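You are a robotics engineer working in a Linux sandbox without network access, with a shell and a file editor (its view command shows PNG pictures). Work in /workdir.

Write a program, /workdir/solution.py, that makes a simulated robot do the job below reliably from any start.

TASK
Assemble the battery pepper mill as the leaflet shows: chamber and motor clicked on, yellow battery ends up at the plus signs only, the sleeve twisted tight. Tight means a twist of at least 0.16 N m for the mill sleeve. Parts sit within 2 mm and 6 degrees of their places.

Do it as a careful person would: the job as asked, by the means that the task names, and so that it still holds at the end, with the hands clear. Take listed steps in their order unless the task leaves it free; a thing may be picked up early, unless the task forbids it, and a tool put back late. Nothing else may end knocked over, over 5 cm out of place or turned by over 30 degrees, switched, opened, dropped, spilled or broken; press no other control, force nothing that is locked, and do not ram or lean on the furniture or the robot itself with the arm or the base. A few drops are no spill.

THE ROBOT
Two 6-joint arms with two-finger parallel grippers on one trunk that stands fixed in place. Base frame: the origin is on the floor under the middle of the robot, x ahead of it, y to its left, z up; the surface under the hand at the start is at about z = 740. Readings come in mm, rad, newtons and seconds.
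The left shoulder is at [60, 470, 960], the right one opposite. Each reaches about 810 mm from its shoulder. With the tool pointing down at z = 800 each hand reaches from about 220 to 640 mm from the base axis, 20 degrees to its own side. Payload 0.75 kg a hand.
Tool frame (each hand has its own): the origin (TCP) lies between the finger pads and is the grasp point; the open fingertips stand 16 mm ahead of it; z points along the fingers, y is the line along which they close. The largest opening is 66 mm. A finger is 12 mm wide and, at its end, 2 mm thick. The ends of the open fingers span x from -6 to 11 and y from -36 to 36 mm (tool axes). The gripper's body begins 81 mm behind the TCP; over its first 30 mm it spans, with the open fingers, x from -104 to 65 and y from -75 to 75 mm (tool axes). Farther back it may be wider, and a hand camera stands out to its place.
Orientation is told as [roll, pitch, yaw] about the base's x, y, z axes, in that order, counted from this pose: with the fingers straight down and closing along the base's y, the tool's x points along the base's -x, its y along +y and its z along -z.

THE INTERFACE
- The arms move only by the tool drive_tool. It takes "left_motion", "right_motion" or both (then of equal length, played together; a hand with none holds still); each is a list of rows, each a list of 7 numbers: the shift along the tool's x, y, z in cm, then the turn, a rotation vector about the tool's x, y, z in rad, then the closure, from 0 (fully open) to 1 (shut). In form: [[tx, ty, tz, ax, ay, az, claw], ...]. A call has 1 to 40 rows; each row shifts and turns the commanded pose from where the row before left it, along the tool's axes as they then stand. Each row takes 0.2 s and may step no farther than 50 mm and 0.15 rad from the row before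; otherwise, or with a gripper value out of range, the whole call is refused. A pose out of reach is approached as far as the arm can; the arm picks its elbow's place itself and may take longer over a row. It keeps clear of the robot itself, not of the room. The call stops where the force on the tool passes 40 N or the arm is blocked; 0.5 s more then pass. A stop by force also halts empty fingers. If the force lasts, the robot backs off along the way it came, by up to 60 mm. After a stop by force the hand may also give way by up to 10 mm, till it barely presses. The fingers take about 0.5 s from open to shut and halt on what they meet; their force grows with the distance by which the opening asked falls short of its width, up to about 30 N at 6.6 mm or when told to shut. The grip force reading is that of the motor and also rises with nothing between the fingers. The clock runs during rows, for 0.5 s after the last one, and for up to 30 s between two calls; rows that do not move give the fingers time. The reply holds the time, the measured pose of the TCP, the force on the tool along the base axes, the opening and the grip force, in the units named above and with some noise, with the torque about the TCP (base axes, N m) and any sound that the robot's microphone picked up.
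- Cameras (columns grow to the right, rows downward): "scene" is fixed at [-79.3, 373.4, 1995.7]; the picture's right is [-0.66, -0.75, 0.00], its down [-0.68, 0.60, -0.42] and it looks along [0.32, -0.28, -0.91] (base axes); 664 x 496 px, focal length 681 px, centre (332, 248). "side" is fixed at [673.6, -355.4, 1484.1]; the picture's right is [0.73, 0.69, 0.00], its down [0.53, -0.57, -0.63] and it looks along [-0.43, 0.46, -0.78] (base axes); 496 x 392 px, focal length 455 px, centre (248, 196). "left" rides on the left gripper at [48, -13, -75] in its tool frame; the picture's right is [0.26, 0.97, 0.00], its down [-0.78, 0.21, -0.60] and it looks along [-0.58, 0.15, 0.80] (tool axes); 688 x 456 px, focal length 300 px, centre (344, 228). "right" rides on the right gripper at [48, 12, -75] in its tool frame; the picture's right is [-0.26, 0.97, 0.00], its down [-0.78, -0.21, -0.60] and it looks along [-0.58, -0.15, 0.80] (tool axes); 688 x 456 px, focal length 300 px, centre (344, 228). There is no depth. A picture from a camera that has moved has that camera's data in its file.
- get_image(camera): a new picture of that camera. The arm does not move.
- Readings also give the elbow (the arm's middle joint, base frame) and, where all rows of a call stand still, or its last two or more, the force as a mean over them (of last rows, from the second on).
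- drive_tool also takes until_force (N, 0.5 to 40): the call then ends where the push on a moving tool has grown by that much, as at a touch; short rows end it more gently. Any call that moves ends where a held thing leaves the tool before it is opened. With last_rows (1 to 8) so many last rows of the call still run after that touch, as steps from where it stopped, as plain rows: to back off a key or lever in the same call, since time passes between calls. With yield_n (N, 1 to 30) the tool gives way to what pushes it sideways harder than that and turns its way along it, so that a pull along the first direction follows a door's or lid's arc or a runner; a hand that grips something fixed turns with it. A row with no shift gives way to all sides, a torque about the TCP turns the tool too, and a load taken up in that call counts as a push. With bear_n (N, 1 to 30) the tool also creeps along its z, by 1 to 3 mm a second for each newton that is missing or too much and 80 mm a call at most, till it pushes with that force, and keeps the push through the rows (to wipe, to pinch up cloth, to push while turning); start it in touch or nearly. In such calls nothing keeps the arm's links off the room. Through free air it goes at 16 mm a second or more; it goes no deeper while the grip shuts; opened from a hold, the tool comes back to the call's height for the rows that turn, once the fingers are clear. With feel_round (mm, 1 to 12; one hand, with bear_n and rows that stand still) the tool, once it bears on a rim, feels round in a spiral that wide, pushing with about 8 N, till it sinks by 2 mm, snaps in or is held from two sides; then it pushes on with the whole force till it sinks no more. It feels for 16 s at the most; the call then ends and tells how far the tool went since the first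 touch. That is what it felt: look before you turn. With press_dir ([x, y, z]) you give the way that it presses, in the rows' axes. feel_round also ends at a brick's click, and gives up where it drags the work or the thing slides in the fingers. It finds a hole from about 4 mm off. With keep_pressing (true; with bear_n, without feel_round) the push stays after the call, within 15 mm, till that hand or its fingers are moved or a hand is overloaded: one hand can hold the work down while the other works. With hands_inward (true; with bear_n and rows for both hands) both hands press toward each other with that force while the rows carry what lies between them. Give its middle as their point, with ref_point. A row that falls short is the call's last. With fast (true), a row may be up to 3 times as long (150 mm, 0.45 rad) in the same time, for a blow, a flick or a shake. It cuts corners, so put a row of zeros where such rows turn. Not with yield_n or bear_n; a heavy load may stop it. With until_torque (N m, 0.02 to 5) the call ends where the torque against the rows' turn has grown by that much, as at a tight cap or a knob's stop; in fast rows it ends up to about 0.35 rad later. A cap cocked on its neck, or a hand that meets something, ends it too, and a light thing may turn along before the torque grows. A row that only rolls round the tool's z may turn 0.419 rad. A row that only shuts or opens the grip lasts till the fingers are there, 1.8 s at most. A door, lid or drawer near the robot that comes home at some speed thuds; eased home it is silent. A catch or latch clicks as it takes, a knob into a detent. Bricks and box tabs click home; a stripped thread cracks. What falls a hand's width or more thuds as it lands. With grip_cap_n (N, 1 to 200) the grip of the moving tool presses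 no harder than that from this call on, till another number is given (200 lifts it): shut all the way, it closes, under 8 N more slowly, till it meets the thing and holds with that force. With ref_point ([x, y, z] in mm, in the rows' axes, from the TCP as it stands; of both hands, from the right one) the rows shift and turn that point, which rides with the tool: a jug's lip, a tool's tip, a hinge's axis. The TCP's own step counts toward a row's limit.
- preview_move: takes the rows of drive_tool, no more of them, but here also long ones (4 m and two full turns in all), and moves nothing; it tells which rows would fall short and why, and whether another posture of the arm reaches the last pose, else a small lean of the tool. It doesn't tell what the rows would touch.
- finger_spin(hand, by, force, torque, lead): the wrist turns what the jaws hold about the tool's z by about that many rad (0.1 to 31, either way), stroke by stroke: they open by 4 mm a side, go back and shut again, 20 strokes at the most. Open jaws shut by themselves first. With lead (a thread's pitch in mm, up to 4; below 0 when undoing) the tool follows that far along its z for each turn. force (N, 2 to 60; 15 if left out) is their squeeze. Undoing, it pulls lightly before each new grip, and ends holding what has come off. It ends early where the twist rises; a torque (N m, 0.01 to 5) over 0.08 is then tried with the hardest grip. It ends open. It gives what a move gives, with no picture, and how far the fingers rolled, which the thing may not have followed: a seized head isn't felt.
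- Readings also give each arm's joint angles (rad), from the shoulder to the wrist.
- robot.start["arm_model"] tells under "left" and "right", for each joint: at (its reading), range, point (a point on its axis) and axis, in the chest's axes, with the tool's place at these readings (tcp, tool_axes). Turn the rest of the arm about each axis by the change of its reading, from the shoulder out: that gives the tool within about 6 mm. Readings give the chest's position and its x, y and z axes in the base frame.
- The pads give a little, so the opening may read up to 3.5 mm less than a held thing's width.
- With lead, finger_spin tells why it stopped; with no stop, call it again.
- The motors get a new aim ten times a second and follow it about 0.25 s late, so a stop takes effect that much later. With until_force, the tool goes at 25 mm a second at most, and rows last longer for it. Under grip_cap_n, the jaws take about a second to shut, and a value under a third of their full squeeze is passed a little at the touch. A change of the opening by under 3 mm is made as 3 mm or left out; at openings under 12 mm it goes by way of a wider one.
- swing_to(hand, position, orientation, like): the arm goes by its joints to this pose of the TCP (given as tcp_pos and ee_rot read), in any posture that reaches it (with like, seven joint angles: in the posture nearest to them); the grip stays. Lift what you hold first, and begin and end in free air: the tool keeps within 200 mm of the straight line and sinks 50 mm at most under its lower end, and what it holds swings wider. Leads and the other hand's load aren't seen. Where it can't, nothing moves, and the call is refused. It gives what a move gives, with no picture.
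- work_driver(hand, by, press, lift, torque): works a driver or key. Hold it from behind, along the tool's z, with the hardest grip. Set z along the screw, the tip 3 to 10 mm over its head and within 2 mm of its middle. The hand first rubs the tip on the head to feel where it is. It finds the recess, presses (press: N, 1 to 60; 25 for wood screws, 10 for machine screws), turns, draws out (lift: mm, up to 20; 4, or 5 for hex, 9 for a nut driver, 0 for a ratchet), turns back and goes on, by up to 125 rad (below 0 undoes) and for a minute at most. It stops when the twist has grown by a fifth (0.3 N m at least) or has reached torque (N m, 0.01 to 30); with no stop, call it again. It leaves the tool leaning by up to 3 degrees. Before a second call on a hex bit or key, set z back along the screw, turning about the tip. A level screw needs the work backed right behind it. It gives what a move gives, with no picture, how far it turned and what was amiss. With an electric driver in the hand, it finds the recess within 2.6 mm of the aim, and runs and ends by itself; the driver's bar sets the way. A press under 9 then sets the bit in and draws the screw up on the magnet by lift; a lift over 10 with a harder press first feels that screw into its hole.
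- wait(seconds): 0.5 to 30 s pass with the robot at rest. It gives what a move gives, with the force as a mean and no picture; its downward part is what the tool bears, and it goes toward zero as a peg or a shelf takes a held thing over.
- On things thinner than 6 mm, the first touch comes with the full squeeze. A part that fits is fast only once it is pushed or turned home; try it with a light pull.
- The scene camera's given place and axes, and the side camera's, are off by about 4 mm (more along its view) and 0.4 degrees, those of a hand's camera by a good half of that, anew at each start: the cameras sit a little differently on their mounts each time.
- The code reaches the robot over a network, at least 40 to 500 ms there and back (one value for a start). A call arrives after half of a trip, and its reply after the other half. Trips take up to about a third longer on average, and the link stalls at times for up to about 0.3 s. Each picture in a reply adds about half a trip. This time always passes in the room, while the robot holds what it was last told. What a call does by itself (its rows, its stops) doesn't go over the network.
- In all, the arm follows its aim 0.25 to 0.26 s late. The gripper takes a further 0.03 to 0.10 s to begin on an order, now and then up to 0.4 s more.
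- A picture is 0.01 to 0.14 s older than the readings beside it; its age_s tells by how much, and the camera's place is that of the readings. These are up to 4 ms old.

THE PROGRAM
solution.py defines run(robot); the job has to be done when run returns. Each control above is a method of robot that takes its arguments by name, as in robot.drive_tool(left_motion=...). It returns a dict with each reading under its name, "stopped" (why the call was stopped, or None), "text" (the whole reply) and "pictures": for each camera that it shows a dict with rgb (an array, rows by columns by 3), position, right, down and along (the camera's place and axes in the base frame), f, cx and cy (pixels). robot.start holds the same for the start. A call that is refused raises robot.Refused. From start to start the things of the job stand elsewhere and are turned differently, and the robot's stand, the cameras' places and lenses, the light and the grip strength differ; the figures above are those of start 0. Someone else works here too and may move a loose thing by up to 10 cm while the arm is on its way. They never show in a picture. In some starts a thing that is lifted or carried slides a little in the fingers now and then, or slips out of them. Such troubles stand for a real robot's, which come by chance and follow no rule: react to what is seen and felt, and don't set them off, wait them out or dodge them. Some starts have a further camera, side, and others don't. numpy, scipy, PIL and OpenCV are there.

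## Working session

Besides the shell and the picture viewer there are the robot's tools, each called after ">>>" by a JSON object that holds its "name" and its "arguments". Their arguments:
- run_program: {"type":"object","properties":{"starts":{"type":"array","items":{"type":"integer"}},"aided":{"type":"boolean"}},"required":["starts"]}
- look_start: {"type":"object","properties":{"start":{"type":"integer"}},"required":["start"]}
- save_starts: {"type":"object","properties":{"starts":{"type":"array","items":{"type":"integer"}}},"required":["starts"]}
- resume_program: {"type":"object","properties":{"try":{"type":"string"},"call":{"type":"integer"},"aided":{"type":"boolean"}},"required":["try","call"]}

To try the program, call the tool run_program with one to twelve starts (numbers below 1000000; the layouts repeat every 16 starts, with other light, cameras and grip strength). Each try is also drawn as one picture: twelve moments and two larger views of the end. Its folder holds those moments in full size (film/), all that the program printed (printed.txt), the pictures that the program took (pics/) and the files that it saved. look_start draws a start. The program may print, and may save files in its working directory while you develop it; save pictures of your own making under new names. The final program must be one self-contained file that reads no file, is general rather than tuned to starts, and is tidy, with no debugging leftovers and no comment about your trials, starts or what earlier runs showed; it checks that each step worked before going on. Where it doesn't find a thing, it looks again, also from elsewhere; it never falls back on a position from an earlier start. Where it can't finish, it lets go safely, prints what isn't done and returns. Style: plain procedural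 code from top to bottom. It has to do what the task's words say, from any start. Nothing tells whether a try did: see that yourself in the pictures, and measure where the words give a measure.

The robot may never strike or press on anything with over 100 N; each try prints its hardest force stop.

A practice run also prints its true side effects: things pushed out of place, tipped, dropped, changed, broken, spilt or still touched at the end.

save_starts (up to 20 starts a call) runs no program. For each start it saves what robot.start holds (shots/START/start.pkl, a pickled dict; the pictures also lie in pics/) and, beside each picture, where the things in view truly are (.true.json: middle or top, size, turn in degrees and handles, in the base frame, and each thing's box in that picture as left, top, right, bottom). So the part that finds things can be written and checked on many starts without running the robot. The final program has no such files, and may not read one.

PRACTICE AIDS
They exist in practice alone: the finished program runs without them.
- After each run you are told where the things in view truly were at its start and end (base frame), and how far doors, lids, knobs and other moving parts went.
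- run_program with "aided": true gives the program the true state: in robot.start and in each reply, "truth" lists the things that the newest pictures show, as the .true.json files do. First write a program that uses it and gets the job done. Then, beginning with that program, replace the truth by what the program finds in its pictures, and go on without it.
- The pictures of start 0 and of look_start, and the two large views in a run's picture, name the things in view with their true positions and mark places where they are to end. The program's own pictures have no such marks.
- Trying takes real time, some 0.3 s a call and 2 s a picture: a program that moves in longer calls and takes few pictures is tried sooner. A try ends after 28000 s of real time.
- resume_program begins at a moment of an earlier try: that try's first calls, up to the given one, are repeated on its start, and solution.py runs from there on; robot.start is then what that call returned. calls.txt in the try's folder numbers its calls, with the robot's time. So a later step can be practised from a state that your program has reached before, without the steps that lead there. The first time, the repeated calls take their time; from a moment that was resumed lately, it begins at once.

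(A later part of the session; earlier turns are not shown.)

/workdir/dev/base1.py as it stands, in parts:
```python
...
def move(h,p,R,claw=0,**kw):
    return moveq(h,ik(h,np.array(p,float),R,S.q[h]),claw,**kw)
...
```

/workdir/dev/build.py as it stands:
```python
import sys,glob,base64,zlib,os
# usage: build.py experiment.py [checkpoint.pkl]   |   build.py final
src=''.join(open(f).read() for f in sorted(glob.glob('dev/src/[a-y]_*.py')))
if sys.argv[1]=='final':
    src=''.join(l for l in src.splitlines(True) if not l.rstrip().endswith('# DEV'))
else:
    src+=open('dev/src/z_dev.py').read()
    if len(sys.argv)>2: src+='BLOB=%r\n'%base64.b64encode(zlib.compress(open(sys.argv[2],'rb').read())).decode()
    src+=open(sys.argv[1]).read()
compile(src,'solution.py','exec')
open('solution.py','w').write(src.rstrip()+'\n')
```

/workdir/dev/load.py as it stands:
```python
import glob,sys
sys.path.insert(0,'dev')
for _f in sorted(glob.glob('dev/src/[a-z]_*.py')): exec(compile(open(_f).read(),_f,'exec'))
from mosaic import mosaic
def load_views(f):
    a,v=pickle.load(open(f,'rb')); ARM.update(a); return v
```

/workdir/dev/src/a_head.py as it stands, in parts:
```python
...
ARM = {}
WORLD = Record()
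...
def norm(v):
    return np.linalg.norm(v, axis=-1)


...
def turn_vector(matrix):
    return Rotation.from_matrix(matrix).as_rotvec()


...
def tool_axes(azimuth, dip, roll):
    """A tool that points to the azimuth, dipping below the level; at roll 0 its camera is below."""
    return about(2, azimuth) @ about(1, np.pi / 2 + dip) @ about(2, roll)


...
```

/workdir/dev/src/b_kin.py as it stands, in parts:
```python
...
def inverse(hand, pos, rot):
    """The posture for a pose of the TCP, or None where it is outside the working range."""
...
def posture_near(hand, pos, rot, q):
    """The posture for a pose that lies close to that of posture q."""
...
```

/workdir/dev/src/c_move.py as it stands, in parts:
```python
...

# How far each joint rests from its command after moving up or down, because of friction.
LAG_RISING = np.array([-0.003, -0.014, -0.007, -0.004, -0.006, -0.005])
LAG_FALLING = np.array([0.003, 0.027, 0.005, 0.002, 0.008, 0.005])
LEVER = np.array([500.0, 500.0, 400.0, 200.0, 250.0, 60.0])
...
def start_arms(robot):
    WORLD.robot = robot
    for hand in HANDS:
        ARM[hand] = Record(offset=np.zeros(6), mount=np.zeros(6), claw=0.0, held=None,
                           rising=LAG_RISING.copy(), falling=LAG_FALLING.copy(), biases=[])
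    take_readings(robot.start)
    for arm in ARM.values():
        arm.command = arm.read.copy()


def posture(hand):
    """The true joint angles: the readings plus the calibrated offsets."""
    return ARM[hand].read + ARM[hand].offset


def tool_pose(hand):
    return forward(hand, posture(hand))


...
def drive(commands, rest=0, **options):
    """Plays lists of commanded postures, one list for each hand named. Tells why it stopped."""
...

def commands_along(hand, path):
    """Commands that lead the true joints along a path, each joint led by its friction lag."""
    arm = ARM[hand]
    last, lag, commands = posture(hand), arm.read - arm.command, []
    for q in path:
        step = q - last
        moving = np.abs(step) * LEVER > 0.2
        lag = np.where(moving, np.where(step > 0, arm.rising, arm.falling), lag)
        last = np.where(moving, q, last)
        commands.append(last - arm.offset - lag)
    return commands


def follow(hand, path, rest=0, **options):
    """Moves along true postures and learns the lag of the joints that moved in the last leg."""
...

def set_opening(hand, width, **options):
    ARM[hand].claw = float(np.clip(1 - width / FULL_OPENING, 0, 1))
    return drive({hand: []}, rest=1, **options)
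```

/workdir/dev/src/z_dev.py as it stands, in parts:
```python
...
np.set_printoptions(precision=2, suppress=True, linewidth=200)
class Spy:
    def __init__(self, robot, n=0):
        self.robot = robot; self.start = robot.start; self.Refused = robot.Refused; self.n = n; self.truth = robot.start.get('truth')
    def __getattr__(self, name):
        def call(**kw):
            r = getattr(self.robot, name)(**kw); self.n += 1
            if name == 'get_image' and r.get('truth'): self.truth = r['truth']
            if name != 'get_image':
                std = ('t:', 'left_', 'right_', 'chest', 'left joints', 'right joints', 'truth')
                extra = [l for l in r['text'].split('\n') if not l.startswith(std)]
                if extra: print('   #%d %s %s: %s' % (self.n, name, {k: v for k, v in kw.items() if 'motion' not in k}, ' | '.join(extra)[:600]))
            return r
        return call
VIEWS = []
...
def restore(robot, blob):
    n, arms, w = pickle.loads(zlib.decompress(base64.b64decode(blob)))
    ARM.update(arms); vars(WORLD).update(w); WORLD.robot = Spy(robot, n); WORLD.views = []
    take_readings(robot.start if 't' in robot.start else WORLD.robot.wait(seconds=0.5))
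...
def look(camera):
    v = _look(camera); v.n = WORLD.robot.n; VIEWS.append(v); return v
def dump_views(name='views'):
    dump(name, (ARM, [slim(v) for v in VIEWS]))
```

>>> {"name": "run_program", "arguments": {"starts": [0,6,9,12,7,15]}}

```text
start 0: the program ran to its end; ended at 99 s after 57 calls; force stops 0; side effects: none; picture: runs/006_start0/film.png
truly, at the start (base frame, mm): mill foot middle [371.0, 133.0, 760.0], turned -82.0 degrees; burr ring middle [425.0, 332.0, 758.0], turned 138.0 degrees; burr shaft middle [440.0, 98.0, 769.0], turned -61.0 degrees; battery middle [305.0, -5.0, 757.0], turned -95.0 degrees; battery middle [301.0, -51.0, 757.0], turned -95.0 degrees; battery middle [296.0, -97.0, 757.0], turned -95.0 degrees; battery middle [292.0, -143.0, 757.0], turned -95.0 degrees; pepper chamber middle [394.0, 264.0, 772.0], turned -75.0 degrees; motor unit middle [269.0, 162.0, 764.0], turned 60.0 degrees; mill sleeve middle [430.0, -88.0, 776.0], turned -155.0 degrees; grinder parts board middle [343.0, 349.0, 745.0], turned -109.0 degrees; battery parts board middle [348.0, -78.0, 749.0], turned -95.0 degrees; leaflet middle [635.0, 142.0, 873.0], turned -87.0 degrees; milk chocolate middle [295.0, -355.0, 748.0], turned -87.0 degrees; mint chocolate middle [220.0, -355.0, 748.0], turned -93.0 degrees; marshmallow pack middle [380.0, -352.0, 752.0], turned -94.0 degrees
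truly, at the end (base frame, mm): mill foot middle [371.0, 133.0, 760.0], turned -82.0 degrees; burr ring middle [425.0, 332.0, 758.0], turned 138.0 degrees; burr shaft middle [440.0, 98.0, 769.0], turned -61.0 degrees; battery middle [305.0, -5.0, 757.0], turned -95.0 degrees; battery middle [301.0, -51.0, 757.0], turned -95.0 degrees; battery middle [296.0, -97.0, 757.0], turned -95.0 degrees; battery middle [292.0, -143.0, 757.0], turned -95.0 degrees; pepper chamber middle [394.0, 264.0, 772.0], turned -75.0 degrees; motor unit middle [269.0, 162.0, 764.0], turned 60.0 degrees; mill sleeve middle [430.0, -88.0, 776.0], turned -155.0 degrees; milk chocolate middle [295.0, -355.0, 748.0], turned -87.0 degrees; grinder parts board middle [343.0, 349.0, 745.0], turned -109.0 degrees; marshmallow pack middle [380.0, -352.0, 752.0], turned -94.0 degrees; mint chocolate middle [220.0, -355.0, 748.0], turned -93.0 degrees; brown pizza box left front ear middle [259.0, -452.0, 741.0], turned to -0.0 degrees (shut 90.0, open 0.0); brown pizza box left side middle [368.0, -452.0, 741.0], turned to 0.0 degrees (shut 90.0, open 0.0)
truly, parts that move: brown pizza box left front ear turns from 90 (shut) to 0 (open) degrees: -0 at the start, -0 to -0 on the way, -0 at the end; brown pizza box left side turns from 90 (shut) to 0 (open) degrees: 0 at the start, 0 to 0 on the way, 0 at the end; brown pizza box left back ear turns from 90 (shut) to 0 (open) degrees: 0 at the start, 0 to 0 on the way, 0 at the end; brown pizza box left lid wing turns from 90 (shut) to 0 (open) degrees: 0 at the start, 0 to 0 on the way, 0 at the end
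left [ 3.83  4.42 -1.14 -7.15 -2.61  6.63] [ 0.1 -0.9 -1.7]
left [ 1.98  7.24 -8.68 -2.97 11.31  4.23] [-0.3 -0.1 -0.7]
left [ 0.16  1.8   3.72  4.33  3.33 -1.6 ] [-1.7  0.2 -2. ]
left [  3.02 -15.82   3.31   8.65   0.28  -3.61] [-1.8 -2.5  5. ]
left [-8.95  1.8   8.77  2.8  -5.58 -8.69] [ 0.7  2.9 -2.8]
left [-13.88 -12.8    0.95  30.77   5.99 -28.83] [0.2 0.7 4.5]
left [-8.73 -0.57  2.59  5.45  5.91 -6.15] [-0.2  2.4 -0.1]
left [-3.31  9.17  0.56 -1.45 -0.3  -5.5 ] [ 0.2  1.3 -3.2]
left [ 3.65 -1.54 -1.75 -5.58 -4.17  4.72] [ 0.9 -1.1  1.2]
left [  4.47   2.16  -4.23 -11.62  -6.22   2.26] [ 2.  -2.5  1.4]
left [ 1.09 -2.64  2.   -3.08 -0.2   4.92] [-0.1  0.1  1. ]
left [ 4.2   2.73 -5.81 -3.67 -3.64 -4.83] [ 0.8 -3.   0.9]
left [-22.    -9.47   3.84  23.87  20.83 -37.66] [-0.9  0.2  2.6]
right [ 0.86 -5.03 10.21 -0.27 -8.    4.44] [-0.8 -0.7 -0.7]
right [-1.08 -2.55  5.22 -3.56 -2.03  1.27] [ 0.7 -1.3 -0.4]
right [ 1.45  0.55  2.46 10.12 -1.07 -0.55] [-2.   1.9 -1. ]
right [-2.56  7.87  0.04  9.52  4.85 -5.2 ] [-0.6  0.9 -2.2]
right [ -8.03  10.9   -5.22   3.11  12.61 -14.04] [ 0.8 -2.3 -1.6]
right [-17.39 -14.86   5.33  38.56  13.56 -31.14] [-1.7 -0.7  3.1]
right [-0.96  2.65 -2.49  7.97  9.2  -4.22] [-0.3  1.3  0.6]
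right [-11.19   7.03   6.13  10.41  -2.9  -13.65] [ 0.3 -2.  -3. ]
right [ 5.46 -2.71 -7.47 -3.1  -4.52  2.97] [1.7 3.  3.4]
right [  9.1  -10.05  11.97 -13.58 -13.04  20.96] [-0.7  0.9  1.1]
right [ 0.85 -9.79  0.32 -4.31  0.51  5.45] [ 0.1 -0.2  4.3]
right [ 12.91   6.21  -3.45  -9.71 -11.73  -2.18] [-0.3  7.  -0.9]
right [-13.8    4.01  -0.77  24.15  16.53 -34.97] [0.5 0.7 1.6]
DEV cal 641 2610 0.34590269965114956 [0.03 0.06 0.05 0.02 0.03 0.17 0.25 0.25 0.25 0.03 0.04 0.17]
DEV cal 843 3467 0.442849662183128 [0.02 0.05 0.04 0.01 0.02 0.17 0.2  0.21 0.21 0.02 0.03 0.17]
DEV cal 818 3401 0.3338035725141237 [0.03 0.05 0.04 0.01 0.02 0.17 0.21 0.22 0.22 0.03 0.03 0.17]
True 57.37100386619568
left [-0.32  0.31 -0.28  0.18  0.78  1.97] [-2.22 -1.56  0.61] [ 0.12 -0.12  0.01] [ -3.84 -16.82  -4.68  11.5   -6.01 -11.59] [-10.12  15.29   9.83   4.85  20.    -7.95]
right [-0.65  0.09 -0.3   2.14  0.59 -2.52] [-3.46 -1.27  0.57] [ 0.19  0.19 -0.  ] [-13.47 -16.28  -1.46  12.65  -8.19 -22.77] [-9.52 16.85 12.5  15.11 15.92 -7.17]
CHECKPOINT cal call 57 t 98.5

start 6: the program ran to its end; ended at 115 s after 57 calls; force stops 0; side effects: none; picture: runs/006_start6/film.png
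truly, at the start (base frame, mm): mill foot middle [370.0, 78.0, 760.0], turned -77.0 degrees; burr ring middle [453.0, 443.0, 753.0], turned -145.0 degrees; burr shaft middle [495.0, 181.0, 769.0], turned 114.0 degrees; battery middle [305.0, -37.0, 757.0], turned -90.0 degrees; battery middle [305.0, -83.0, 757.0], turned -90.0 degrees; battery middle [305.0, -129.0, 757.0], turned -90.0 degrees; battery middle [305.0, -175.0, 757.0], turned -90.0 degrees; pepper chamber middle [421.0, 324.0, 772.0], turned -120.0 degrees; motor unit middle [371.0, 208.0, 770.0], turned -100.0 degrees; mill sleeve middle [453.0, -123.0, 776.0], turned 177.0 degrees; grinder parts board middle [379.0, 342.0, 745.0], turned -94.0 degrees; battery parts board middle [355.0, -105.0, 749.0], turned -90.0 degrees; leaflet middle [643.0, 116.0, 873.0], turned -96.0 degrees; marshmallow pack middle [380.0, -353.0, 752.0], turned -94.0 degrees; milk chocolate middle [295.0, -355.0, 748.0], turned -87.0 degrees; cracker pack middle [480.0, -337.0, 751.0], turned -88.0 degrees
truly, at the end (base frame, mm): mill foot middle [370.0, 78.0, 760.0], turned -77.0 degrees; burr ring middle [453.0, 443.0, 753.0], turned -145.0 degrees; burr shaft middle [495.0, 181.0, 769.0], turned 114.0 degrees; battery middle [305.0, -37.0, 757.0], turned -90.0 degrees; battery middle [305.0, -83.0, 757.0], turned -90.0 degrees; battery middle [305.0, -129.0, 757.0], turned -90.0 degrees; battery middle [305.0, -175.0, 757.0], turned -90.0 degrees; pepper chamber middle [421.0, 324.0, 772.0], turned -120.0 degrees; motor unit middle [371.0, 208.0, 770.0], turned -100.0 degrees; mill sleeve middle [453.0, -123.0, 776.0], turned 177.0 degrees; milk chocolate middle [295.0, -355.0, 748.0], turned -87.0 degrees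; marshmallow pack middle [380.0, -353.0, 752.0], turned -94.0 degrees; grinder parts board middle [379.0, 342.0, 745.0], turned -94.0 degrees; mint chocolate middle [220.0, -355.0, 748.0], turned -93.0 degrees; brown pizza box left front ear middle [258.0, -452.0, 741.0], turned to -0.0 degrees (shut 90.0, open 0.0); brown pizza box left side middle [368.0, -452.0, 741.0], turned to 0.0 degrees (shut 90.0, open 0.0)
truly, parts that move: brown pizza box left front ear turns from 90 (shut) to 0 (open) degrees: -0 at the start, -0 to -0 on the way, -0 at the end; brown pizza box left side turns from 90 (shut) to 0 (open) degrees: 0 at the start, 0 to 0 on the way, 0 at the end; brown pizza box left back ear turns from 90 (shut) to 0 (open) degrees: 0 at the start, 0 to 0 on the way, 0 at the end; brown pizza box front wall turns from 90 (shut) to 0 (open) degrees: -0 at the start, -0 to -0 on the way, -0 at the end; brown pizza box wall top turns from 90 (shut) to 0 (open) degrees: -0 at the start, -0 to -0 on the way, -0 at the end
left [-1.02  4.81  5.02 -4.55 -4.45  3.33] [ 1.   1.  -3.7]
left [ 5.07 -7.44 16.39 -8.63 -0.58  3.83] [-2.2  3.2 -1.5]
left [  1.52   3.92 -13.84  -1.16   5.05   2.03] [ 1.2 -1.7  2.2]
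left [ -4.45   0.5    6.29   7.3   -9.19 -15.94] [ 0.5  0.2 -1.7]
left [-1.4   1.32 -6.7  -3.8   3.67 -3.65] [1.1 0.9 0.9]
left [-13.02 -10.49   4.15  36.     4.28 -44.68] [-0.3  0.3  3. ]
left [-1.94 -6.26  8.66  9.41  0.59 -6.45] [-1.9  0.1  0.5]
left [ 1.04 12.56 -9.58 -4.87 -6.65  0.65] [ 3.9  0.8 -2. ]
left [ 5.37  2.97 -2.42 -9.9   4.29  4.4 ] [-0.4 -0.3 -0.6]
left [ 7.53 -3.18 -4.22 -9.64  0.99 14.98] [ 0.2 -2.   3.2]
left [ 1.68  0.86 10.54 -6.27 -0.21  8.57] [-0.5  1.5 -1.7]
left [ -0.83   0.22  -0.19 -12.15  -0.71  -4.13] [1.9 1.4 1.1]
left [ -7.98 -19.1    3.8   23.73  10.92 -31.46] [-0.7 -1.6  4.9]
right [ 5.91  5.02 -2.44 -2.72 -0.91  6.93] [-1.5  1.8 -1.6]
right [-1.68  7.29 -2.41 -0.86  5.72  3.42] [ 0.7 -0.7 -2.6]
right [-6.68  0.06 -3.08  6.86  8.85 -8.49] [ 0.4 -2.2  0.9]
right [ -2.3    5.73  -2.72  13.46  -2.08 -14.  ] [ 1.4  1.9 -0.6]
right [-6.33  5.65  5.47  0.88 -1.3  -2.49] [ 0.3 -2.2 -3.4]
right [-15.92 -29.     7.06  24.71  15.97 -18.93] [-3.2 -1.6  5.3]
right [ -4.83 -11.05  11.2    5.98   7.37  -3.42] [-3.6 -0.9  1.2]
right [ -6.64   2.99   6.46   7.04  -5.95 -13.55] [ 0.2 -1.2 -2.2]
right [ 3.73 -2.83  2.28 -6.37 -7.55  7.  ] [0.6 0.8 0.6]
right [ 7.72 -5.83  5.92 -6.75  0.21 10.59] [-1.7  0.1  1. ]
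right [  4.28   6.07 -13.21  -5.48   4.3    3.55] [0.3 3.6 1.8]
right [  4.18   0.77   1.77  -8.59 -11.63  -3.41] [ 1.   2.5 -0. ]
right [-12.51   2.75  -1.34  27.47  14.26 -36.12] [1.  0.8 2.5]
DEV cal 706 2892 0.3215233943433048 [0.03 0.06 0.05 0.02 0.03 0.17 0.25 0.25 0.25 0.03 0.04 0.17]
DEV cal 935 3877 0.4133821196535491 [0.02 0.05 0.04 0.01 0.02 0.17 0.2  0.22 0.21 0.03 0.03 0.17]
DEV cal 946 3945 0.31465282773746167 [0.02 0.05 0.04 0.01 0.02 0.17 0.2  0.22 0.21 0.03 0.03 0.17]
True 57.3973023891449
left [-0.03 -0.17  0.22 -1.5   0.02 -0.01] [-0.91  0.54  0.71] [ 0.16  0.09 -0.  ] [ -3.36 -15.07  -0.99   7.9   -8.45 -11.85] [-4.58 13.07 13.46  0.39  8.51 -5.58]
right [ 0.21 -0.17  0.09  1.21 -2.14  6.02] [ 0.84  1.48 -2.48] [0.02 0.04 0.  ] [ -7.72 -14.59  -3.59  10.61  -3.69 -16.29] [-10.38  14.98  10.01  11.34  15.07  -8.77]
CHECKPOINT cal call 57 t 114.7

start 9: the program ran to its end; ended at 107 s after 57 calls; force stops 0; side effects: none; picture: runs/006_start9/film.png
truly, at the start (base frame, mm): mill foot middle [503.0, 20.0, 760.0], turned -128.0 degrees; burr ring middle [331.0, 75.0, 748.0], turned -90.0 degrees; burr shaft middle [400.0, -18.0, 769.0], turned -47.0 degrees; battery middle [405.0, -137.0, 757.0], turned -90.0 degrees; battery middle [405.0, -183.0, 757.0], turned -90.0 degrees; battery middle [405.0, -229.0, 757.0], turned -90.0 degrees; battery middle [405.0, -275.0, 757.0], turned -90.0 degrees; pepper chamber middle [495.0, 152.0, 772.0], turned -2.0 degrees; motor unit middle [324.0, 216.0, 770.0], turned -166.0 degrees; mill sleeve middle [583.0, -188.0, 766.0], turned -4.0 degrees; grinder parts board middle [466.0, 223.0, 745.0], turned -106.0 degrees; battery parts board middle [455.0, -205.0, 749.0],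 turned -90.0 degrees
truly, at the end (base frame, mm): mill foot middle [503.0, 20.0, 760.0], turned -128.0 degrees; burr ring middle [331.0, 75.0, 748.0], turned -90.0 degrees; burr shaft middle [400.0, -18.0, 769.0], turned -47.0 degrees; battery middle [405.0, -137.0, 757.0], turned -90.0 degrees; battery middle [405.0, -183.0, 757.0], turned -90.0 degrees; battery middle [405.0, -229.0, 757.0], turned -90.0 degrees; battery middle [405.0, -275.0, 757.0], turned -90.0 degrees; pepper chamber middle [495.0, 152.0, 772.0], turned -2.0 degrees; motor unit middle [324.0, 216.0, 770.0], turned -166.0 degrees; mill sleeve middle [583.0, -188.0, 766.0], turned -4.0 degrees; mint chocolate middle [320.0, -455.0, 748.0], turned -93.0 degrees; milk chocolate middle [395.0, -455.0, 748.0], turned -87.0 degrees; grinder parts board middle [466.0, 223.0, 745.0], turned -106.0 degrees; battery parts board middle [455.0, -205.0, 749.0], turned -90.0 degrees; marshmallow pack middle [480.0, -453.0, 752.0], turned -94.0 degrees; brown pizza box left front ear middle [358.0, -552.0, 741.0], turned to -0.0 degrees (shut 90.0, open 0.0)
truly, parts that move: brown pizza box left front ear turns from 90 (shut) to 0 (open) degrees: -0 at the start, -0 to -0 on the way, -0 at the end; brown pizza box left side turns from 90 (shut) to 0 (open) degrees: 0 at the start, 0 to 0 on the way, 0 at the end; brown pizza box inner wall turns from 90 (shut) to 0 (open) degrees: 0 at the start, 0 to 0 on the way, 0 at the end
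left [ 1.66  7.78 -7.77 -4.82  2.53 -2.97] [ 0.9 -1.2 -1.3]
left [ 2.23 -3.74  3.02 -1.44  2.11  2.4 ] [-1.2  0.8  0.8]
left [-2.57 -0.01 -3.62  9.62  7.72  2.51] [-1.   0.   1.1]
left [-3.06 -3.62  8.88 13.98 -5.62 -9.66] [-1.2 -1.4 -0.6]
left [ -5.83   3.62   3.62  -2.14   5.46 -10.83] [-0.8  2.5 -2.2]
left [-13.74 -15.01   3.58  35.11   8.35 -23.9 ] [-0.9  0.3  4.1]
left [-0.2  -2.89  3.    3.61  2.4  -0.53] [-1.1 -0.4  0.5]
left [-3.08  6.89  1.08  3.07 -0.21 -8.59] [ 0.2  0.5 -2.2]
left [ 3.68 -0.11 -1.5  -7.13 -7.17  5.13] [ 1.5 -1.1  0.5]
left [ 1.18 -1.88 -4.39 -4.59 -4.08  3.62] [ 1.4 -1.6  2.2]
left [  6.31  -4.59   2.1  -10.14  -2.2   12.14] [-0.6 -1.8  2.6]
left [  3.45   0.23  -1.61  -8.22 -10.34  -5.12] [ 1.6 -2.6  1.3]
left [ -5.2   -0.9    4.87  23.1    1.16 -30.17] [ 0.4 -0.6  0.7]
right [ 1.83  0.48  1.96 -4.17 -0.66  0.1 ] [-0.2 -0.3 -0.8]
right [ 1.72  1.05  7.11 -5.02 -3.26  7.2 ] [-0.2 -0.9 -2.6]
right [1.75 2.28 3.58 3.45 0.93 0.03] [-1.7  0.6 -2.2]
right [-2.43  0.79  9.37  6.31 -8.65 -9.43] [-0.6  0.2 -2.7]
right [-6.27  4.94 -3.68 -9.45 11.08 -5.9 ] [-0.2 -3.6 -1.5]
right [-19.18  -8.26  -1.42  52.57  16.56 -51.14] [-0.1  0.7  4.6]
right [ 1.15  2.28  5.05 13.22  0.33 -4.31] [-1.   1.5 -1.3]
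right [ -6.23   3.52  -0.64   5.82   4.36 -10.14] [ 0.2 -0.9 -0.3]
right [ 7.71 -0.24 -6.46 -3.47 -1.58  8.27] [0.5 3.4 2. ]
right [ 4.72 -3.4  -2.7  -9.38 -4.56  5.52] [1.1 1.9 2.7]
right [ 5.1  -3.63 -3.66 -2.1  -0.99  3.  ] [-0.9  2.3  2.4]
right [ 5.26 -0.11 -2.9  -4.62 -7.08 -2.48] [0.5 3.4 1.5]
right [-5.66 -6.28 -0.98  3.66 12.86 -9.81] [-0.9  0.9  1.8]
DEV cal 549 2308 0.3929584330245533 [0.03 0.06 0.05 0.02 0.03 0.17 0.28 0.29 0.4  0.03 0.04 0.17]
DEV cal 806 3330 0.4934150787183211 [0.03 0.05 0.04 0.01 0.02 0.17 0.22 0.24 0.29 0.03 0.03 0.17]
DEV cal 721 2995 0.3511829112537573 [0.03 0.05 0.05 0.01 0.03 0.17 0.24 0.26 0.31 0.03 0.03 0.17]
True 55.87214660644531
left [-0.23  0.08  0.07 -1.22  1.59  1.84] [ 1.28 -0.91  0.15] [-0.24 -0.04  0.  ] [ -6.9  -14.6   -3.9   11.7   -8.45 -17.55] [-3.4  16.05 11.46  9.61  5.65 -7.86]
right [-0.18  0.03 -0.13  2.07 -0.79  0.97] [ 1.69  0.95 -0.62] [-0.17  0.06 -0.  ] [ -5.31 -15.46  -4.59  10.99  -5.87 -14.08] [-4.64 11.54 10.27 11.72 14.56 -8.45]
CHECKPOINT cal call 57 t 106.5

start 12: the program ran to its end; ended at 110 s after 57 calls; force stops 0; side effects: none; picture: runs/006_start12/film.png
truly, at the start (base frame, mm): mill foot middle [407.0, 29.0, 760.0], turned -87.0 degrees; burr ring middle [383.0, 400.0, 748.0], turned -139.0 degrees; burr shaft middle [271.0, 333.0, 747.0], turned 76.0 degrees; battery middle [355.0, -87.0, 757.0], turned -90.0 degrees; battery middle [355.0, -133.0, 757.0], turned -90.0 degrees; battery middle [355.0, -179.0, 757.0], turned -90.0 degrees; battery middle [355.0, -225.0, 757.0], turned -90.0 degrees; pepper chamber middle [406.0, 186.0, 772.0], turned 92.0 degrees; motor unit middle [481.0, 8.0, 764.0], turned 151.0 degrees; mill sleeve middle [513.0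, -111.0, 776.0], turned 142.0 degrees; grinder parts board middle [405.0, 240.0, 745.0], turned -93.0 degrees; battery parts board middle [405.0, -155.0, 749.0], turned -90.0 degrees; milk chocolate middle [345.0, -405.0, 748.0], turned -87.0 degrees; mint chocolate middle [270.0, -405.0, 748.0], turned -93.0 degrees; marshmallow pack middle [430.0, -402.0, 752.0], turned -94.0 degrees; leaflet middle [679.0, 29.0, 873.0], turned -87.0 degrees
truly, at the end (base frame, mm): mill foot middle [407.0, 29.0, 760.0], turned -87.0 degrees; burr ring middle [383.0, 400.0, 748.0], turned -139.0 degrees; burr shaft middle [271.0, 333.0, 747.0], turned 76.0 degrees; battery middle [355.0, -87.0, 757.0], turned -90.0 degrees; battery middle [355.0, -133.0, 757.0], turned -90.0 degrees; battery middle [355.0, -179.0, 757.0], turned -90.0 degrees; battery middle [355.0, -225.0, 757.0], turned -90.0 degrees; pepper chamber middle [406.0, 186.0, 772.0], turned 92.0 degrees; motor unit middle [481.0, 8.0, 764.0], turned 151.0 degrees; mill sleeve middle [513.0, -111.0, 776.0], turned 142.0 degrees; mint chocolate middle [270.0, -405.0, 748.0], turned -93.0 degrees; milk chocolate middle [345.0, -405.0, 748.0], turned -87.0 degrees; marshmallow pack middle [430.0, -402.0, 752.0], turned -94.0 degrees; grinder parts board middle [405.0, 240.0, 745.0], turned -93.0 degrees; brown pizza box left front ear middle [309.0, -502.0, 741.0], turned to -0.0 degrees (shut 90.0, open 0.0); brown pizza box left side middle [418.0, -502.0, 741.0], turned to 0.0 degrees (shut 90.0, open 0.0)
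truly, parts that move: brown pizza box left front ear turns from 90 (shut) to 0 (open) degrees: -0 at the start, -0 to -0 on the way, -0 at the end; brown pizza box left side turns from 90 (shut) to 0 (open) degrees: 0 at the start, 0 to 0 on the way, 0 at the end; brown pizza box front wall turns from 90 (shut) to 0 (open) degrees: -0 at the start, -0 to -0 on the way, -0 at the end; brown pizza box wall top turns from 90 (shut) to 0 (open) degrees: -0 at the start, -0 to -0 on the way, -0 at the end
left [ 1.16  2.86 -2.78  0.   -0.08 -0.31] [-0.1 -0.9 -0.5]
left [ 5.87 -0.15  2.91 -6.43  0.68  4.44] [-1.6  0.1 -0.8]
left [-2.44 -5.56 12.59  6.64  3.74 -1.32] [-2.8  2.2 -1. ]
left [ -7.43  -1.65   0.38   9.54  -2.84 -19.07] [1.  0.7 0.9]
left [-7.04  9.88 -7.54  1.69  2.66 -7.21] [ 3.   2.  -1.4]
left [ -3.89 -14.61   5.16  26.96  -3.39 -19.09] [-0.6 -0.7  3.9]
left [  0.08  -0.87   9.19  19.5    4.14 -13.57] [-2.4 -1.9 -0.8]
left [ 0.64  0.46 -2.28  1.65 -1.11  7.22] [ 0.9 -0.4  0.6]
left [ 0.26 -1.73 -5.92 -2.7   0.03  7.63] [ 1.6 -0.4  2.5]
left [  4.61   0.69  -2.14 -10.45  -6.7   10.45] [ 1.5 -2.2  1.2]
left [ 1.94 -2.03 -2.04 -4.21  2.99  1.98] [-0.1 -0.5  2.1]
left [  5.31  -1.74   7.56 -14.55  -8.     1.62] [ 0.  -0.8 -0.1]
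left [  1.86  -9.67   6.77  16.37   3.19 -20.03] [-1.2 -2.4  1.1]
right [ 3.86  1.57  2.31 -6.79 -6.78  8.61] [-0.   0.9 -1.4]
right [ 3.09  9.98 -2.16 -0.12  4.91  8.13] [-1.3  0.5 -3.9]
right [  1.3   -5.47  22.77   7.29 -15.04  -9.68] [-2.9  0.3 -4.1]
right [ -2.76 -10.55  13.54  15.82   1.47  -8.39] [-4.1  1.6  0.7]
right [-6.49  5.53 -4.5  -0.44 10.18 -5.41] [ 0.5 -2.3 -0.4]
right [-14.06  -5.8   -1.08  41.88   1.58 -34.47] [1.7 0.1 4.4]
right [ 0.48 -0.3   0.15 10.06 11.48 -3.82] [-1.6  2.2  1.1]
right [-2.56  3.31 -0.14  0.    0.52  1.33] [ 0.2 -0.8 -1. ]
right [ 2.76  2.22 -9.51 -6.31 -0.85  0.98] [2.4 1.3 1.8]
right [ 3.49  1.55 -2.28 -7.72 -5.89 11.26] [1.3 2.  0.7]
right [ 3.65  0.71 -7.6   1.51  4.99 -2.23] [-1.   1.8  1.6]
right [ 6.2  -0.22  2.62 -8.33 -4.12 -0.31] [-0.6  2.   0.1]
right [ -6.71  -6.56  -0.68  10.71   8.56 -21.83] [-0.   0.4  2.6]
DEV cal 686 2776 0.3883977150406618 [0.03 0.06 0.05 0.02 0.02 0.17 0.22 0.25 0.29 0.03 0.04 0.17]
DEV cal 840 3408 0.4544891381809999 [0.02 0.05 0.04 0.01 0.02 0.17 0.2  0.22 0.25 0.02 0.03 0.17]
DEV cal 834 3389 0.3490705594779469 [0.02 0.05 0.04 0.01 0.02 0.17 0.21 0.23 0.26 0.03 0.03 0.17]
True 57.3436279296875
left [ 1.1   0.16 -0.5  -1.94 -0.69 -1.23] [-1.02 -1.29 -0.19] [-0.14 -0.19  0.01] [ -5.78 -17.78  -0.9   11.02  -6.71 -14.75] [ 1.82 12.05 14.75  9.48  1.32 -5.26]
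right [-0.51 -0.1   0.23  0.22  0.99 -2.59] [-0.56 -1.52  2.8 ] [ 0.08 -0.18  0.  ] [ -4.86 -16.63  -4.38  12.08  -5.63 -17.06] [-3.62 15.19 12.53 10.96 10.37 -8.12]
CHECKPOINT cal call 57 t 110.2

start 7: the program ran to its end; ended at 107 s after 57 calls; force stops 0; side effects: none; picture: runs/006_start7/film.png
truly, at the start (base frame, mm): mill foot middle [427.0, -9.0, 760.0], turned -122.0 degrees; burr ring middle [302.0, 98.0, 753.0], turned -60.0 degrees; burr shaft middle [488.0, -36.0, 769.0], turned -67.0 degrees; battery middle [356.0, -174.0, 757.0], turned -96.0 degrees; battery middle [351.0, -219.0, 757.0], turned -96.0 degrees; battery middle [346.0, -265.0, 757.0], turned -96.0 degrees; battery middle [341.0, -311.0, 757.0], turned -96.0 degrees; pepper chamber middle [524.0, 139.0, 769.0], turned -21.0 degrees; motor unit middle [344.0, 286.0, 764.0], turned 118.0 degrees; mill sleeve middle [497.0, -252.0, 775.0], turned 149.0 degrees; grinder parts board middle [400.0, 174.0, 745.0], turned -76.0 degrees; battery parts board middle [398.0, -247.0, 749.0], turned -96.0 degrees; milk chocolate middle [345.0, -505.0, 748.0], turned -87.0 degrees; leaflet middle [685.0, -67.0, 873.0], turned -90.0 degrees; marshmallow pack middle [430.0, -502.0, 752.0], turned -94.0 degrees; mint chocolate middle [270.0, -505.0, 748.0], turned -93.0 degrees
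truly, at the end (base frame, mm): mill foot middle [427.0, -9.0, 760.0], turned -122.0 degrees; burr ring middle [302.0, 98.0, 753.0], turned -60.0 degrees; burr shaft middle [488.0, -36.0, 769.0], turned -67.0 degrees; battery middle [356.0, -174.0, 757.0], turned -96.0 degrees; battery middle [351.0, -219.0, 757.0], turned -96.0 degrees; battery middle [346.0, -265.0, 757.0], turned -96.0 degrees; battery middle [341.0, -311.0, 757.0], turned -96.0 degrees; pepper chamber middle [524.0, 139.0, 769.0], turned -21.0 degrees; motor unit middle [344.0, 286.0, 764.0], turned 118.0 degrees; mill sleeve middle [497.0, -252.0, 775.0], turned 149.0 degrees; battery parts board middle [398.0, -247.0, 749.0], turned -96.0 degrees; mint chocolate middle [270.0, -505.0, 748.0], turned -93.0 degrees; milk chocolate middle [345.0, -505.0, 748.0], turned -87.0 degrees; grinder parts board middle [400.0, 174.0, 745.0], turned -76.0 degrees; marshmallow pack middle [430.0, -502.0, 752.0], turned -94.0 degrees; cracker pack middle [530.0, -487.0, 751.0], turned -88.0 degrees
truly, parts that move: brown pizza box left front ear turns from 90 (shut) to 0 (open) degrees: -0 at the start, -0 to -0 on the way, -0 at the end; brown pizza box left side turns from 90 (shut) to 0 (open) degrees: 0 at the start, 0 to 0 on the way, 0 at the end
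left [ 1.16  0.59 -0.57 -2.34 -1.93  3.1 ] [ 0.2 -0.5 -0.1]
left [-1.53 -7.05  8.39  0.   -1.34 -4.47] [-0.2  2.   0.7]
left [-2.83  2.57  0.1   7.56  2.33  0.29] [-0.4  0.2 -1.3]
left [-10.93  -6.19  16.23  20.02  -9.48 -21.14] [-1.8  0.3 -1.5]
left [-5.15  0.85 -1.14 -2.93  9.11 -9.69] [-0.6  2.3  0.1]
left [-16.76 -16.38   1.13  44.95  12.84 -40.7 ] [-0.7 -0.2  5.7]
left [ 1.14 -3.28  3.68  6.31  6.07  3.15] [-2.  -1.5  0.7]
left [ -2.9    7.7    3.5   11.13  -1.49 -12.64] [ 0.1 -0.8 -2.4]
left [ 8.17 -3.24  0.17 -5.85 -8.63  4.33] [ 0.3 -3.   1.4]
left [ 5.18 -1.65 -7.73 -7.27 -4.49  5.93] [ 1.4 -3.3  3.3]
left [ 7.23 -0.52 -1.15 -9.35 -2.94 16.28] [-0.6 -3.   1.6]
left [ 10.79  -1.42  -1.07 -12.67  -6.33   3.51] [-0.4 -4.5  2.3]
left [-23.71  -7.05   4.87  26.72  25.09 -37.73] [-1.3 -0.3  1.9]
right [ 0.02  9.05  1.1  -7.68 -7.31  4.97] [ 1.9  0.3 -4.5]
right [ 0.27  2.94  6.92 -3.01 -0.01  0.55] [-0.2 -1.5 -3.4]
right [-5.57 -5.95 15.52  2.3  -7.65 -0.23] [-0.  -3.  -1.7]
right [-0.56  0.35  1.3   8.42 -2.31 -2.8 ] [ 0.1  1.4 -0.1]
right [-4.13  0.99 -9.5  -2.53 12.94 -7.06] [ 0.5 -1.7  2.4]
right [ -1.57 -18.09   5.23  20.44   2.97 -11.37] [-2.1  1.1  3.9]
right [ -2.93   6.36  -4.58  10.81   3.88 -13.36] [1.7 0.3 0.1]
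right [-4.71  7.38  1.19  6.27 -4.51 -3.59] [ 1.3 -0.7 -2.2]
right [ 0.1   1.53 -6.43 -6.58  4.59  6.35] [ 1.3 -0.7  1.2]
right [ 0.67  0.24 -0.31 -5.72  2.07  8.55] [ 0.6 -0.5  0.6]
right [ 2.93  0.33 -1.65 -6.22  2.65  6.15] [-0.1  0.9  1.4]
right [ 1.75 -3.01  1.87 -4.85  2.61 -7.51] [-0.5 -0.5  1.3]
right [  4.57  -3.16   6.12  16.33  -3.46 -20.54] [-0.3  1.9  0.1]
DEV cal 595 2597 0.4055167642820285 [0.03 0.06 0.05 0.02 0.03 0.17 0.31 0.28 0.3  0.03 0.04 0.17]
DEV cal 826 3398 0.5114619814149033 [0.03 0.05 0.04 0.01 0.02 0.17 0.24 0.25 0.25 0.03 0.03 0.17]
DEV cal 759 3180 0.3703489502887542 [0.03 0.05 0.05 0.01 0.02 0.17 0.26 0.26 0.26 0.03 0.04 0.17]
True 60.79890990257263
left [ 0.27  0.04 -0.12 -2.17  0.81  2.38] [-0.05 -1.26  3.1 ] [0.05 0.11 0.  ] [ -7.97 -20.43   1.36  10.57 -10.11 -15.58] [-10.13  11.36  15.24  10.05  18.83  -6.26]
right [ 0.71 -0.09 -0.16 -0.68 -1.44  0.59] [ 3.36 -0.84 -5.01] [-0.07 -0.11  0.01] [ -4.83 -12.07  -3.95  10.68  -1.68 -10.58] [ 2.09 16.6   8.02  6.66  2.28 -8.23]
CHECKPOINT cal call 57 t 106.5

start 15: the program ran to its end; ended at 102 s after 57 calls; force stops 0; side effects: none; picture: runs/006_start15/film.png
truly, at the start (base frame, mm): mill foot middle [491.0, 138.0, 760.0], turned -91.0 degrees; burr ring middle [350.0, 362.0, 753.0], turned -105.0 degrees; burr shaft middle [323.0, 93.0, 769.0], turned -147.0 degrees; battery middle [428.0, 47.0, 757.0], turned -94.0 degrees; battery middle [425.0, 1.0, 757.0], turned -94.0 degrees; battery middle [422.0, -45.0, 757.0], turned -94.0 degrees; battery middle [419.0, -90.0, 757.0], turned -94.0 degrees; pepper chamber middle [540.0, 271.0, 772.0], turned 24.0 degrees; motor unit middle [332.0, 237.0, 764.0], turned -115.0 degrees; mill sleeve middle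 [523.0, -27.0, 823.0], turned -94.0 degrees; battery parts board middle [474.0, -24.0, 749.0], turned -94.0 degrees; grinder parts board middle [461.0, 347.0, 745.0], turned -107.0 degrees; mint chocolate middle [320.0, -305.0, 748.0], turned -93.0 degrees; milk chocolate middle [395.0, -305.0, 748.0], turned -87.0 degrees; marshmallow pack middle [480.0, -303.0, 752.0], turned -94.0 degrees; cracker pack middle [580.0, -287.0, 751.0], turned -88.0 degrees
truly, at the end (base frame, mm): mill foot middle [491.0, 138.0, 760.0], turned -91.0 degrees; burr ring middle [350.0, 362.0, 753.0], turned -105.0 degrees; burr shaft middle [323.0, 93.0, 769.0], turned -147.0 degrees; battery middle [428.0, 47.0, 757.0], turned -94.0 degrees; battery middle [425.0, 1.0, 757.0], turned -94.0 degrees; battery middle [422.0, -45.0, 757.0], turned -94.0 degrees; battery middle [419.0, -90.0, 757.0], turned -94.0 degrees; pepper chamber middle [540.0, 271.0, 772.0], turned 24.0 degrees; motor unit middle [332.0, 237.0, 764.0], turned -115.0 degrees; mill sleeve middle [523.0, -27.0, 823.0], turned -94.0 degrees; mint chocolate middle [320.0, -305.0, 748.0], turned -93.0 degrees; milk chocolate middle [395.0, -305.0, 748.0], turned -87.0 degrees; brown pizza box left front ear middle [358.0, -402.0, 741.0], turned to -0.0 degrees (shut 90.0, open 0.0); grinder parts board middle [461.0, 347.0, 745.0], turned -107.0 degrees; marshmallow pack middle [480.0, -303.0, 752.0], turned -94.0 degrees; brown pizza box inner wall middle [306.0, -505.0, 741.0], turned to 0.0 degrees (shut 90.0, open 0.0)
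truly, parts that move: brown pizza box left front ear turns from 90 (shut) to 0 (open) degrees: -0 at the start, -0 to -0 on the way, -0 at the end; brown pizza box inner wall turns from 90 (shut) to 0 (open) degrees: 0 at the start, 0 to 0 on the way, 0 at the end; brown pizza box wall top turns from 90 (shut) to 0 (open) degrees: -0 at the start, -0 to -0 on the way, -0 at the end; brown pizza box left side turns from 90 (shut) to 0 (open) degrees: 0 at the start, 0 to 0 on the way, 0 at the end; brown pizza box front wall turns from 90 (shut) to 0 (open) degrees: -0 at the start, -0 to -0 on the way, -0 at the end
left [ 4.25  2.79  5.85 -8.7  -1.44  5.35] [-0.8  0.9 -3. ]
left [ 4.75 -4.45  9.15 -6.43  1.62 10.31] [-1.9  1.9 -0.7]
left [-2.95  5.26 -4.36  9.64 -4.55 -4.94] [ 1.2 -1.6 -1.3]
left [ 5.31 -0.44  9.48  7.91 -7.07 -5.57] [-1.7 -3.1 -2.2]
left [-5.89 -3.47 -0.71 -1.12  7.05 -7.15] [-0.3  2.3  1.7]
left [ -8.58 -12.26  -5.43  18.71   4.33 -11.51] [1.3 0.1 6.4]
left [ 0.14 -1.   -5.35 -0.3   7.46 -1.47] [ 0.2 -0.9  2.2]
left [ -2.35  11.13   0.26   3.35  -4.23 -12.46] [ 1.2  0.4 -3.4]
left [-3.11  0.21 -3.4  -5.21  1.35 -0.16] [1.7 1.8 0.9]
left [ 2.47 -3.36 -0.45 -7.61  0.14  5.99] [ 0.6 -0.1  2. ]
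left [-1.36  1.89 -0.63 -5.76 -1.06  3.66] [ 1.3 -0.1  0.2]
left [ 4.78  2.2   6.23 -3.45 -3.12  2.38] [-1.6 -1.1 -2.7]
left [ -6.62 -11.68   1.92  11.48   3.84 -14.71] [-0.1  0.1  2.9]
right [ 11.24 -21.75  30.07  -5.54 -12.72  16.79] [-6.1 -2.5  1.1]
right [  1.42 -12.9   16.92  -2.84  -4.05  10.72] [-1.6 -3.1  0.8]
right [  1.09   9.37  -5.52   9.56   0.37 -11.89] [-0.6  2.7 -3. ]
right [ -9.53   6.65   9.82  13.37   3.02 -22.84] [-2.3 -1.  -4.3]
right [-15.25  11.7   -6.16  -3.83   8.47 -19.35] [ 2.9 -5.8 -2.8]
right [-22.95 -12.73   0.21  43.    14.27 -28.65] [ 0.2 -1.4  4.8]
right [ 1.45  7.52 -5.13  8.54  9.62 -1.49] [ 0.1  2.4 -0.4]
right [-2.82 15.29 -6.23  7.32  0.24  0.81] [ 2.5  0.2 -2.5]
right [ 2.08 -6.12  6.9  -3.32 -7.68 -0.38] [-0.4  0.1  0.7]
right [ 11.59  -4.4   -3.37 -12.89  -3.25  23.22] [-0.   3.4  3.6]
right [ 1.89 -0.06 -4.83 -3.33  3.72  2.82] [0.  1.  1.9]
right [  7.98 -11.21  11.32  -7.94  -6.99  -5.96] [-2.4  1.7  2.7]
right [ -9.81  -3.07   3.51  28.06  11.6  -38.06] [0.  1.4 2. ]
DEV cal 598 2411 0.32075745187234134 [0.04 0.07 0.06 0.02 0.03 0.18 0.29 0.32 0.37 0.04 0.04 0.17]
DEV cal 796 3202 0.4097651338989679 [0.03 0.06 0.05 0.02 0.03 0.17 0.24 0.27 0.3  0.03 0.03 0.17]
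DEV cal 771 3095 0.30088656628673865 [0.03 0.06 0.05 0.02 0.03 0.17 0.25 0.28 0.3  0.03 0.03 0.17]
True 59.767821311950684
left [ 0.42  0.06  0.21 -2.2   0.93  5.45] [ 3.05 -0.82 -1.73] [-0.1   0.19 -0.01] [ -6.51 -15.13  -3.69   6.63  -2.74 -14.98] [-1.54 14.36 11.16  8.55  6.79 -2.21]
right [-0.21  0.09 -0.12  1.57  0.06  1.54] [-1.34  1.52  0.4 ] [-0.14 -0.14 -0.01] [ -6.19 -22.71  -1.82  12.05  -4.52 -19.15] [-6.56 14.57 17.16 10.04 12.45 -6.76]
CHECKPOINT cal call 57 t 102.2
```

```bash
cd /workdir
python3 - <<'E'
import re
s=open('dev/src/c_move.py').read()
a=s.index('# How far each joint rests'); b=s.index('LEVER =')
s=s[:a]+'''# Friction lets each joint trail its command by up to this much, either way.
PLAY = np.array([0.002, 0.017, 0.006, 0.002, 0.004, 0.003])
'''+s[b:]
s=s.replace('''rising=LAG_RISING.copy(), falling=LAG_FALLING.copy(), biases=[])''','''slack=np.zeros(6), biases=[])''')
a=s.index('def commands_along'); b=s.index('def set_opening')
s=s[:a]+'''def follow(hand, path, fine=False, rest=0, **options):
    """Moves along true postures, taking up the play of each joint that has to move.

    A fine move builds on the present command, so that it also makes up for a steady error.
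    """
    arm = ARM[hand]
    start, first = posture(hand), arm.command
    last, slack, commands = start, arm.slack, []
    error = arm.command - arm.slack - arm.read if fine else np.zeros(6)
    for q in path:
        moving = np.abs(q - last) * LEVER > 0.15
        slack = np.where(moving, np.sign(q - last) * PLAY, slack)
        last = np.where(moving, q, last)
        commands.append(last - arm.offset + slack + error)
    stopped = drive({hand: commands}, rest, **options)
    if stopped:
        arm.slack = np.zeros(6)
    elif fine:
        arm.slack = np.clip(arm.slack + arm.command - first - (posture(hand) - start), -PLAY, PLAY)
    else:
        arm.slack = slack
    return stopped


def pose_error(hand, pos, rot, point=np.zeros(3)):
    """How far a point of the tool (tool frame) is from where this pose puts it, and the angle."""
    p, r = tool_pose(hand)
    return pos + rot @ point - p - r @ point, norm(turn_vector(rot @ r.T))


def settle(hand, pos, rot, within=0.6, point=np.zeros(3), tries=6):
    """Closes in on a nearby pose by small corrections. Tells whether it got there."""
    for _ in range(tries):
        miss, angle = pose_error(hand, pos, rot, point)
        print('DEV settle', miss, np.degrees(angle).round(2), ARM[hand].slack / PLAY)  # DEV
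        if norm(miss) < within and angle < within / 50:
            return True
        if follow(hand, [posture_near(hand, pos, rot, posture(hand))], fine=True):
            return False
    return norm(pose_error(hand, pos, rot, point)[0]) < 2 * within


'''+s[b:]
open('dev/src/c_move.py','w').write(s)
s=open('dev/src/z_dev.py').read()
s=s.replace("class Spy:","""import builtins, traceback
def print(*a, **k):
    with open('log.txt', 'a') as f: builtins.print(*a, file=f)
class Spy:""")
s=s.replace("ARM.update(arms);","ARM.update(arms); [vars(a).setdefault('slack', np.zeros(6)) for a in ARM.values()];")
open('dev/src/z_dev.py','w').write(s)
s=open('dev/load.py').read()+"print=builtins.print\n"
open('dev/load.py','w').write(s)
E
cat > dev/e4.py <<'E'
def T(az,dip,roll): return tool_axes(*np.radians([az,dip,roll]))
def go(h,p,R,fine=0,**k):
    p=np.array(p,float); q=inverse(h,p,R)
    if q is None: print('NO IK',h,p); return
    follow(h,[q],**k)
    if fine: print('settled',settle(h,p,R,fine))
def snap(c,tag):
    v=look(c); v.tag=tag; print('pic',len(VIEWS)-1,c,tag,v.n,ARM[c].width)
def grip(h,w):
    set_opening(h,w); print('grip',w,ARM[h].width,WORLD.reply[h+'_gripper_force'],WORLD.reply['t'])
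def run(robot):
  restore(robot,BLOB)
  try:
    L,R='left','right'
    go(L,[450,150,930],T(0,60,0))
    for w in (66,52,40,26,14,0):
        grip(L,w); snap(L,'finger')
    grip(L,66)
    go(L,[371,133,900],T(0,90,0))
    for p,o in (([371,133,803],(0,90,0)),([345,133,815],(0,90,0)),([340,133,800],(0,55,0))):
        go(L,p,T(*o),0.5); snap(L,'foot')
    go(L,[394,264,900],T(0,90,0))
    for p,o in (([394,264,820],(0,90,0)),([350,264,820],(0,90,0)),([355,264,815],(0,55,0)),([425,332,790],(0,90,0)),([400,332,792],(0,60,0))):
        go(L,p,T(*o),0.5); snap(L,'chamber/ring')
    go(L,[420,300,900],T(0,90,0)); go(L,[440,98,900],T(0,90,0))
    for p,o in (([440,98,820],(0,90,0)),([440,98,800],(-70,40,0)),([440,108,785],(-70,40,0))):
        go(L,p,T(*o),0.5); snap(L,'shaft')
    go(L,[420,120,920],T(0,90,0))
    go(L,[269,162,920],T(-30,90,0)); go(L,[269,162,830],T(-30,90,0),0.5); snap(L,'motor')
    go(L,[269,162,800],T(-30,90,0),0.5); go(L,[269,162,770],T(-30,90,0),0.5); snap(L,'motor'); grip(L,0); snap(L,'motor held')
    go(L,[269,162,900],T(-30,90,0)); snap(L,'motor held')
    go(L,[350,60,950],T(-90,90,0)); go(R,[350,-110,960],T(90,30,0)); snap(R,'motor bottom')
    go(R,[350,-50,965],T(90,30,0)); snap(R,'motor bottom')
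    go(R,[375,-50,985],T(90,40,0)); snap(R,'motor bottom')
    go(R,[350,-160,960],T(90,30,0)); go(L,[350,60,950],T(0,90,0)); snap(R,'motor side'); go(R,[350,-40,960],T(90,30,0)); snap(R,'motor side')
    go(R,[350,-160,960],T(90,30,0)); go(L,[350,60,950],T(90,90,0)); snap(R,'motor top')
    go(R,[350,-40,965],T(90,30,0)); snap(R,'motor top')
    go(R,[365,-40,990],T(90,45,0)); snap(R,'motor top')
    go(R,[350,-160,960],T(90,30,0))
    go(L,[269,162,900],T(-30,90,0)); go(L,[269,162,790],T(-30,90,0),1);go(L,[269,162,771],T(-30,90,0),1); grip(L,66); go(L,[269,162,900],T(-30,90,0))
    go(L,[300,260,960],T(0,90,0))
    go(R,[300,-51,900],T(-5,90,0)); go(R,[300,-51,800],T(-5,90,0),0.5); snap(R,'battery'); go(R,[300,-51,800],T(85,90,0),0.5); snap(R,'battery'); go(R,[290,-51,800],T(20,50,0),0.5); snap(R,'battery')
    go(R,[300,-51,900],T(-5,90,0)); go(R,[430,-88,900],T(25,90,0)); snap(R,'sleeve'); go(R,[430,-88,830],T(25,90,0),0.5); snap(R,'sleeve')
    go(R,[430,-88,782],T(25,90,0),0.5); snap(R,'sleeve'); grip(R,0); go(R,[430,-88,900],T(25,90,0)); snap(R,'sleeve held')
    go(R,[350,-60,950],T(90,90,0)); go(L,[350,160,960],T(-90,30,0)); snap(L,'sleeve end'); go(L,[350,70,965],T(-90,30,0)); snap(L,'sleeve end'); go(L,[370,70,990],T(-90,45,0)); snap(L,'sleeve end')
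    go(L,[350,160,960],T(-90,30,0)); go(R,[350,-60,950],T(0,90,0)); snap(L,'sleeve side'); go(L,[350,60,960],T(-90,30,0)); snap(L,'sleeve side');  go(L,[350,160,960],T(-90,30,0))
    go(R,[350,-60,950],T(-80,90,0)); go(L,[350,70,965],T(-90,30,0)); snap(L,'sleeve top')
  except Exception: print(traceback.format_exc())
  dump_views()
E
python3 dev/build.py dev/e4.py runs/006_start0/ck_cal.pkl
```

```text
(no output)
```

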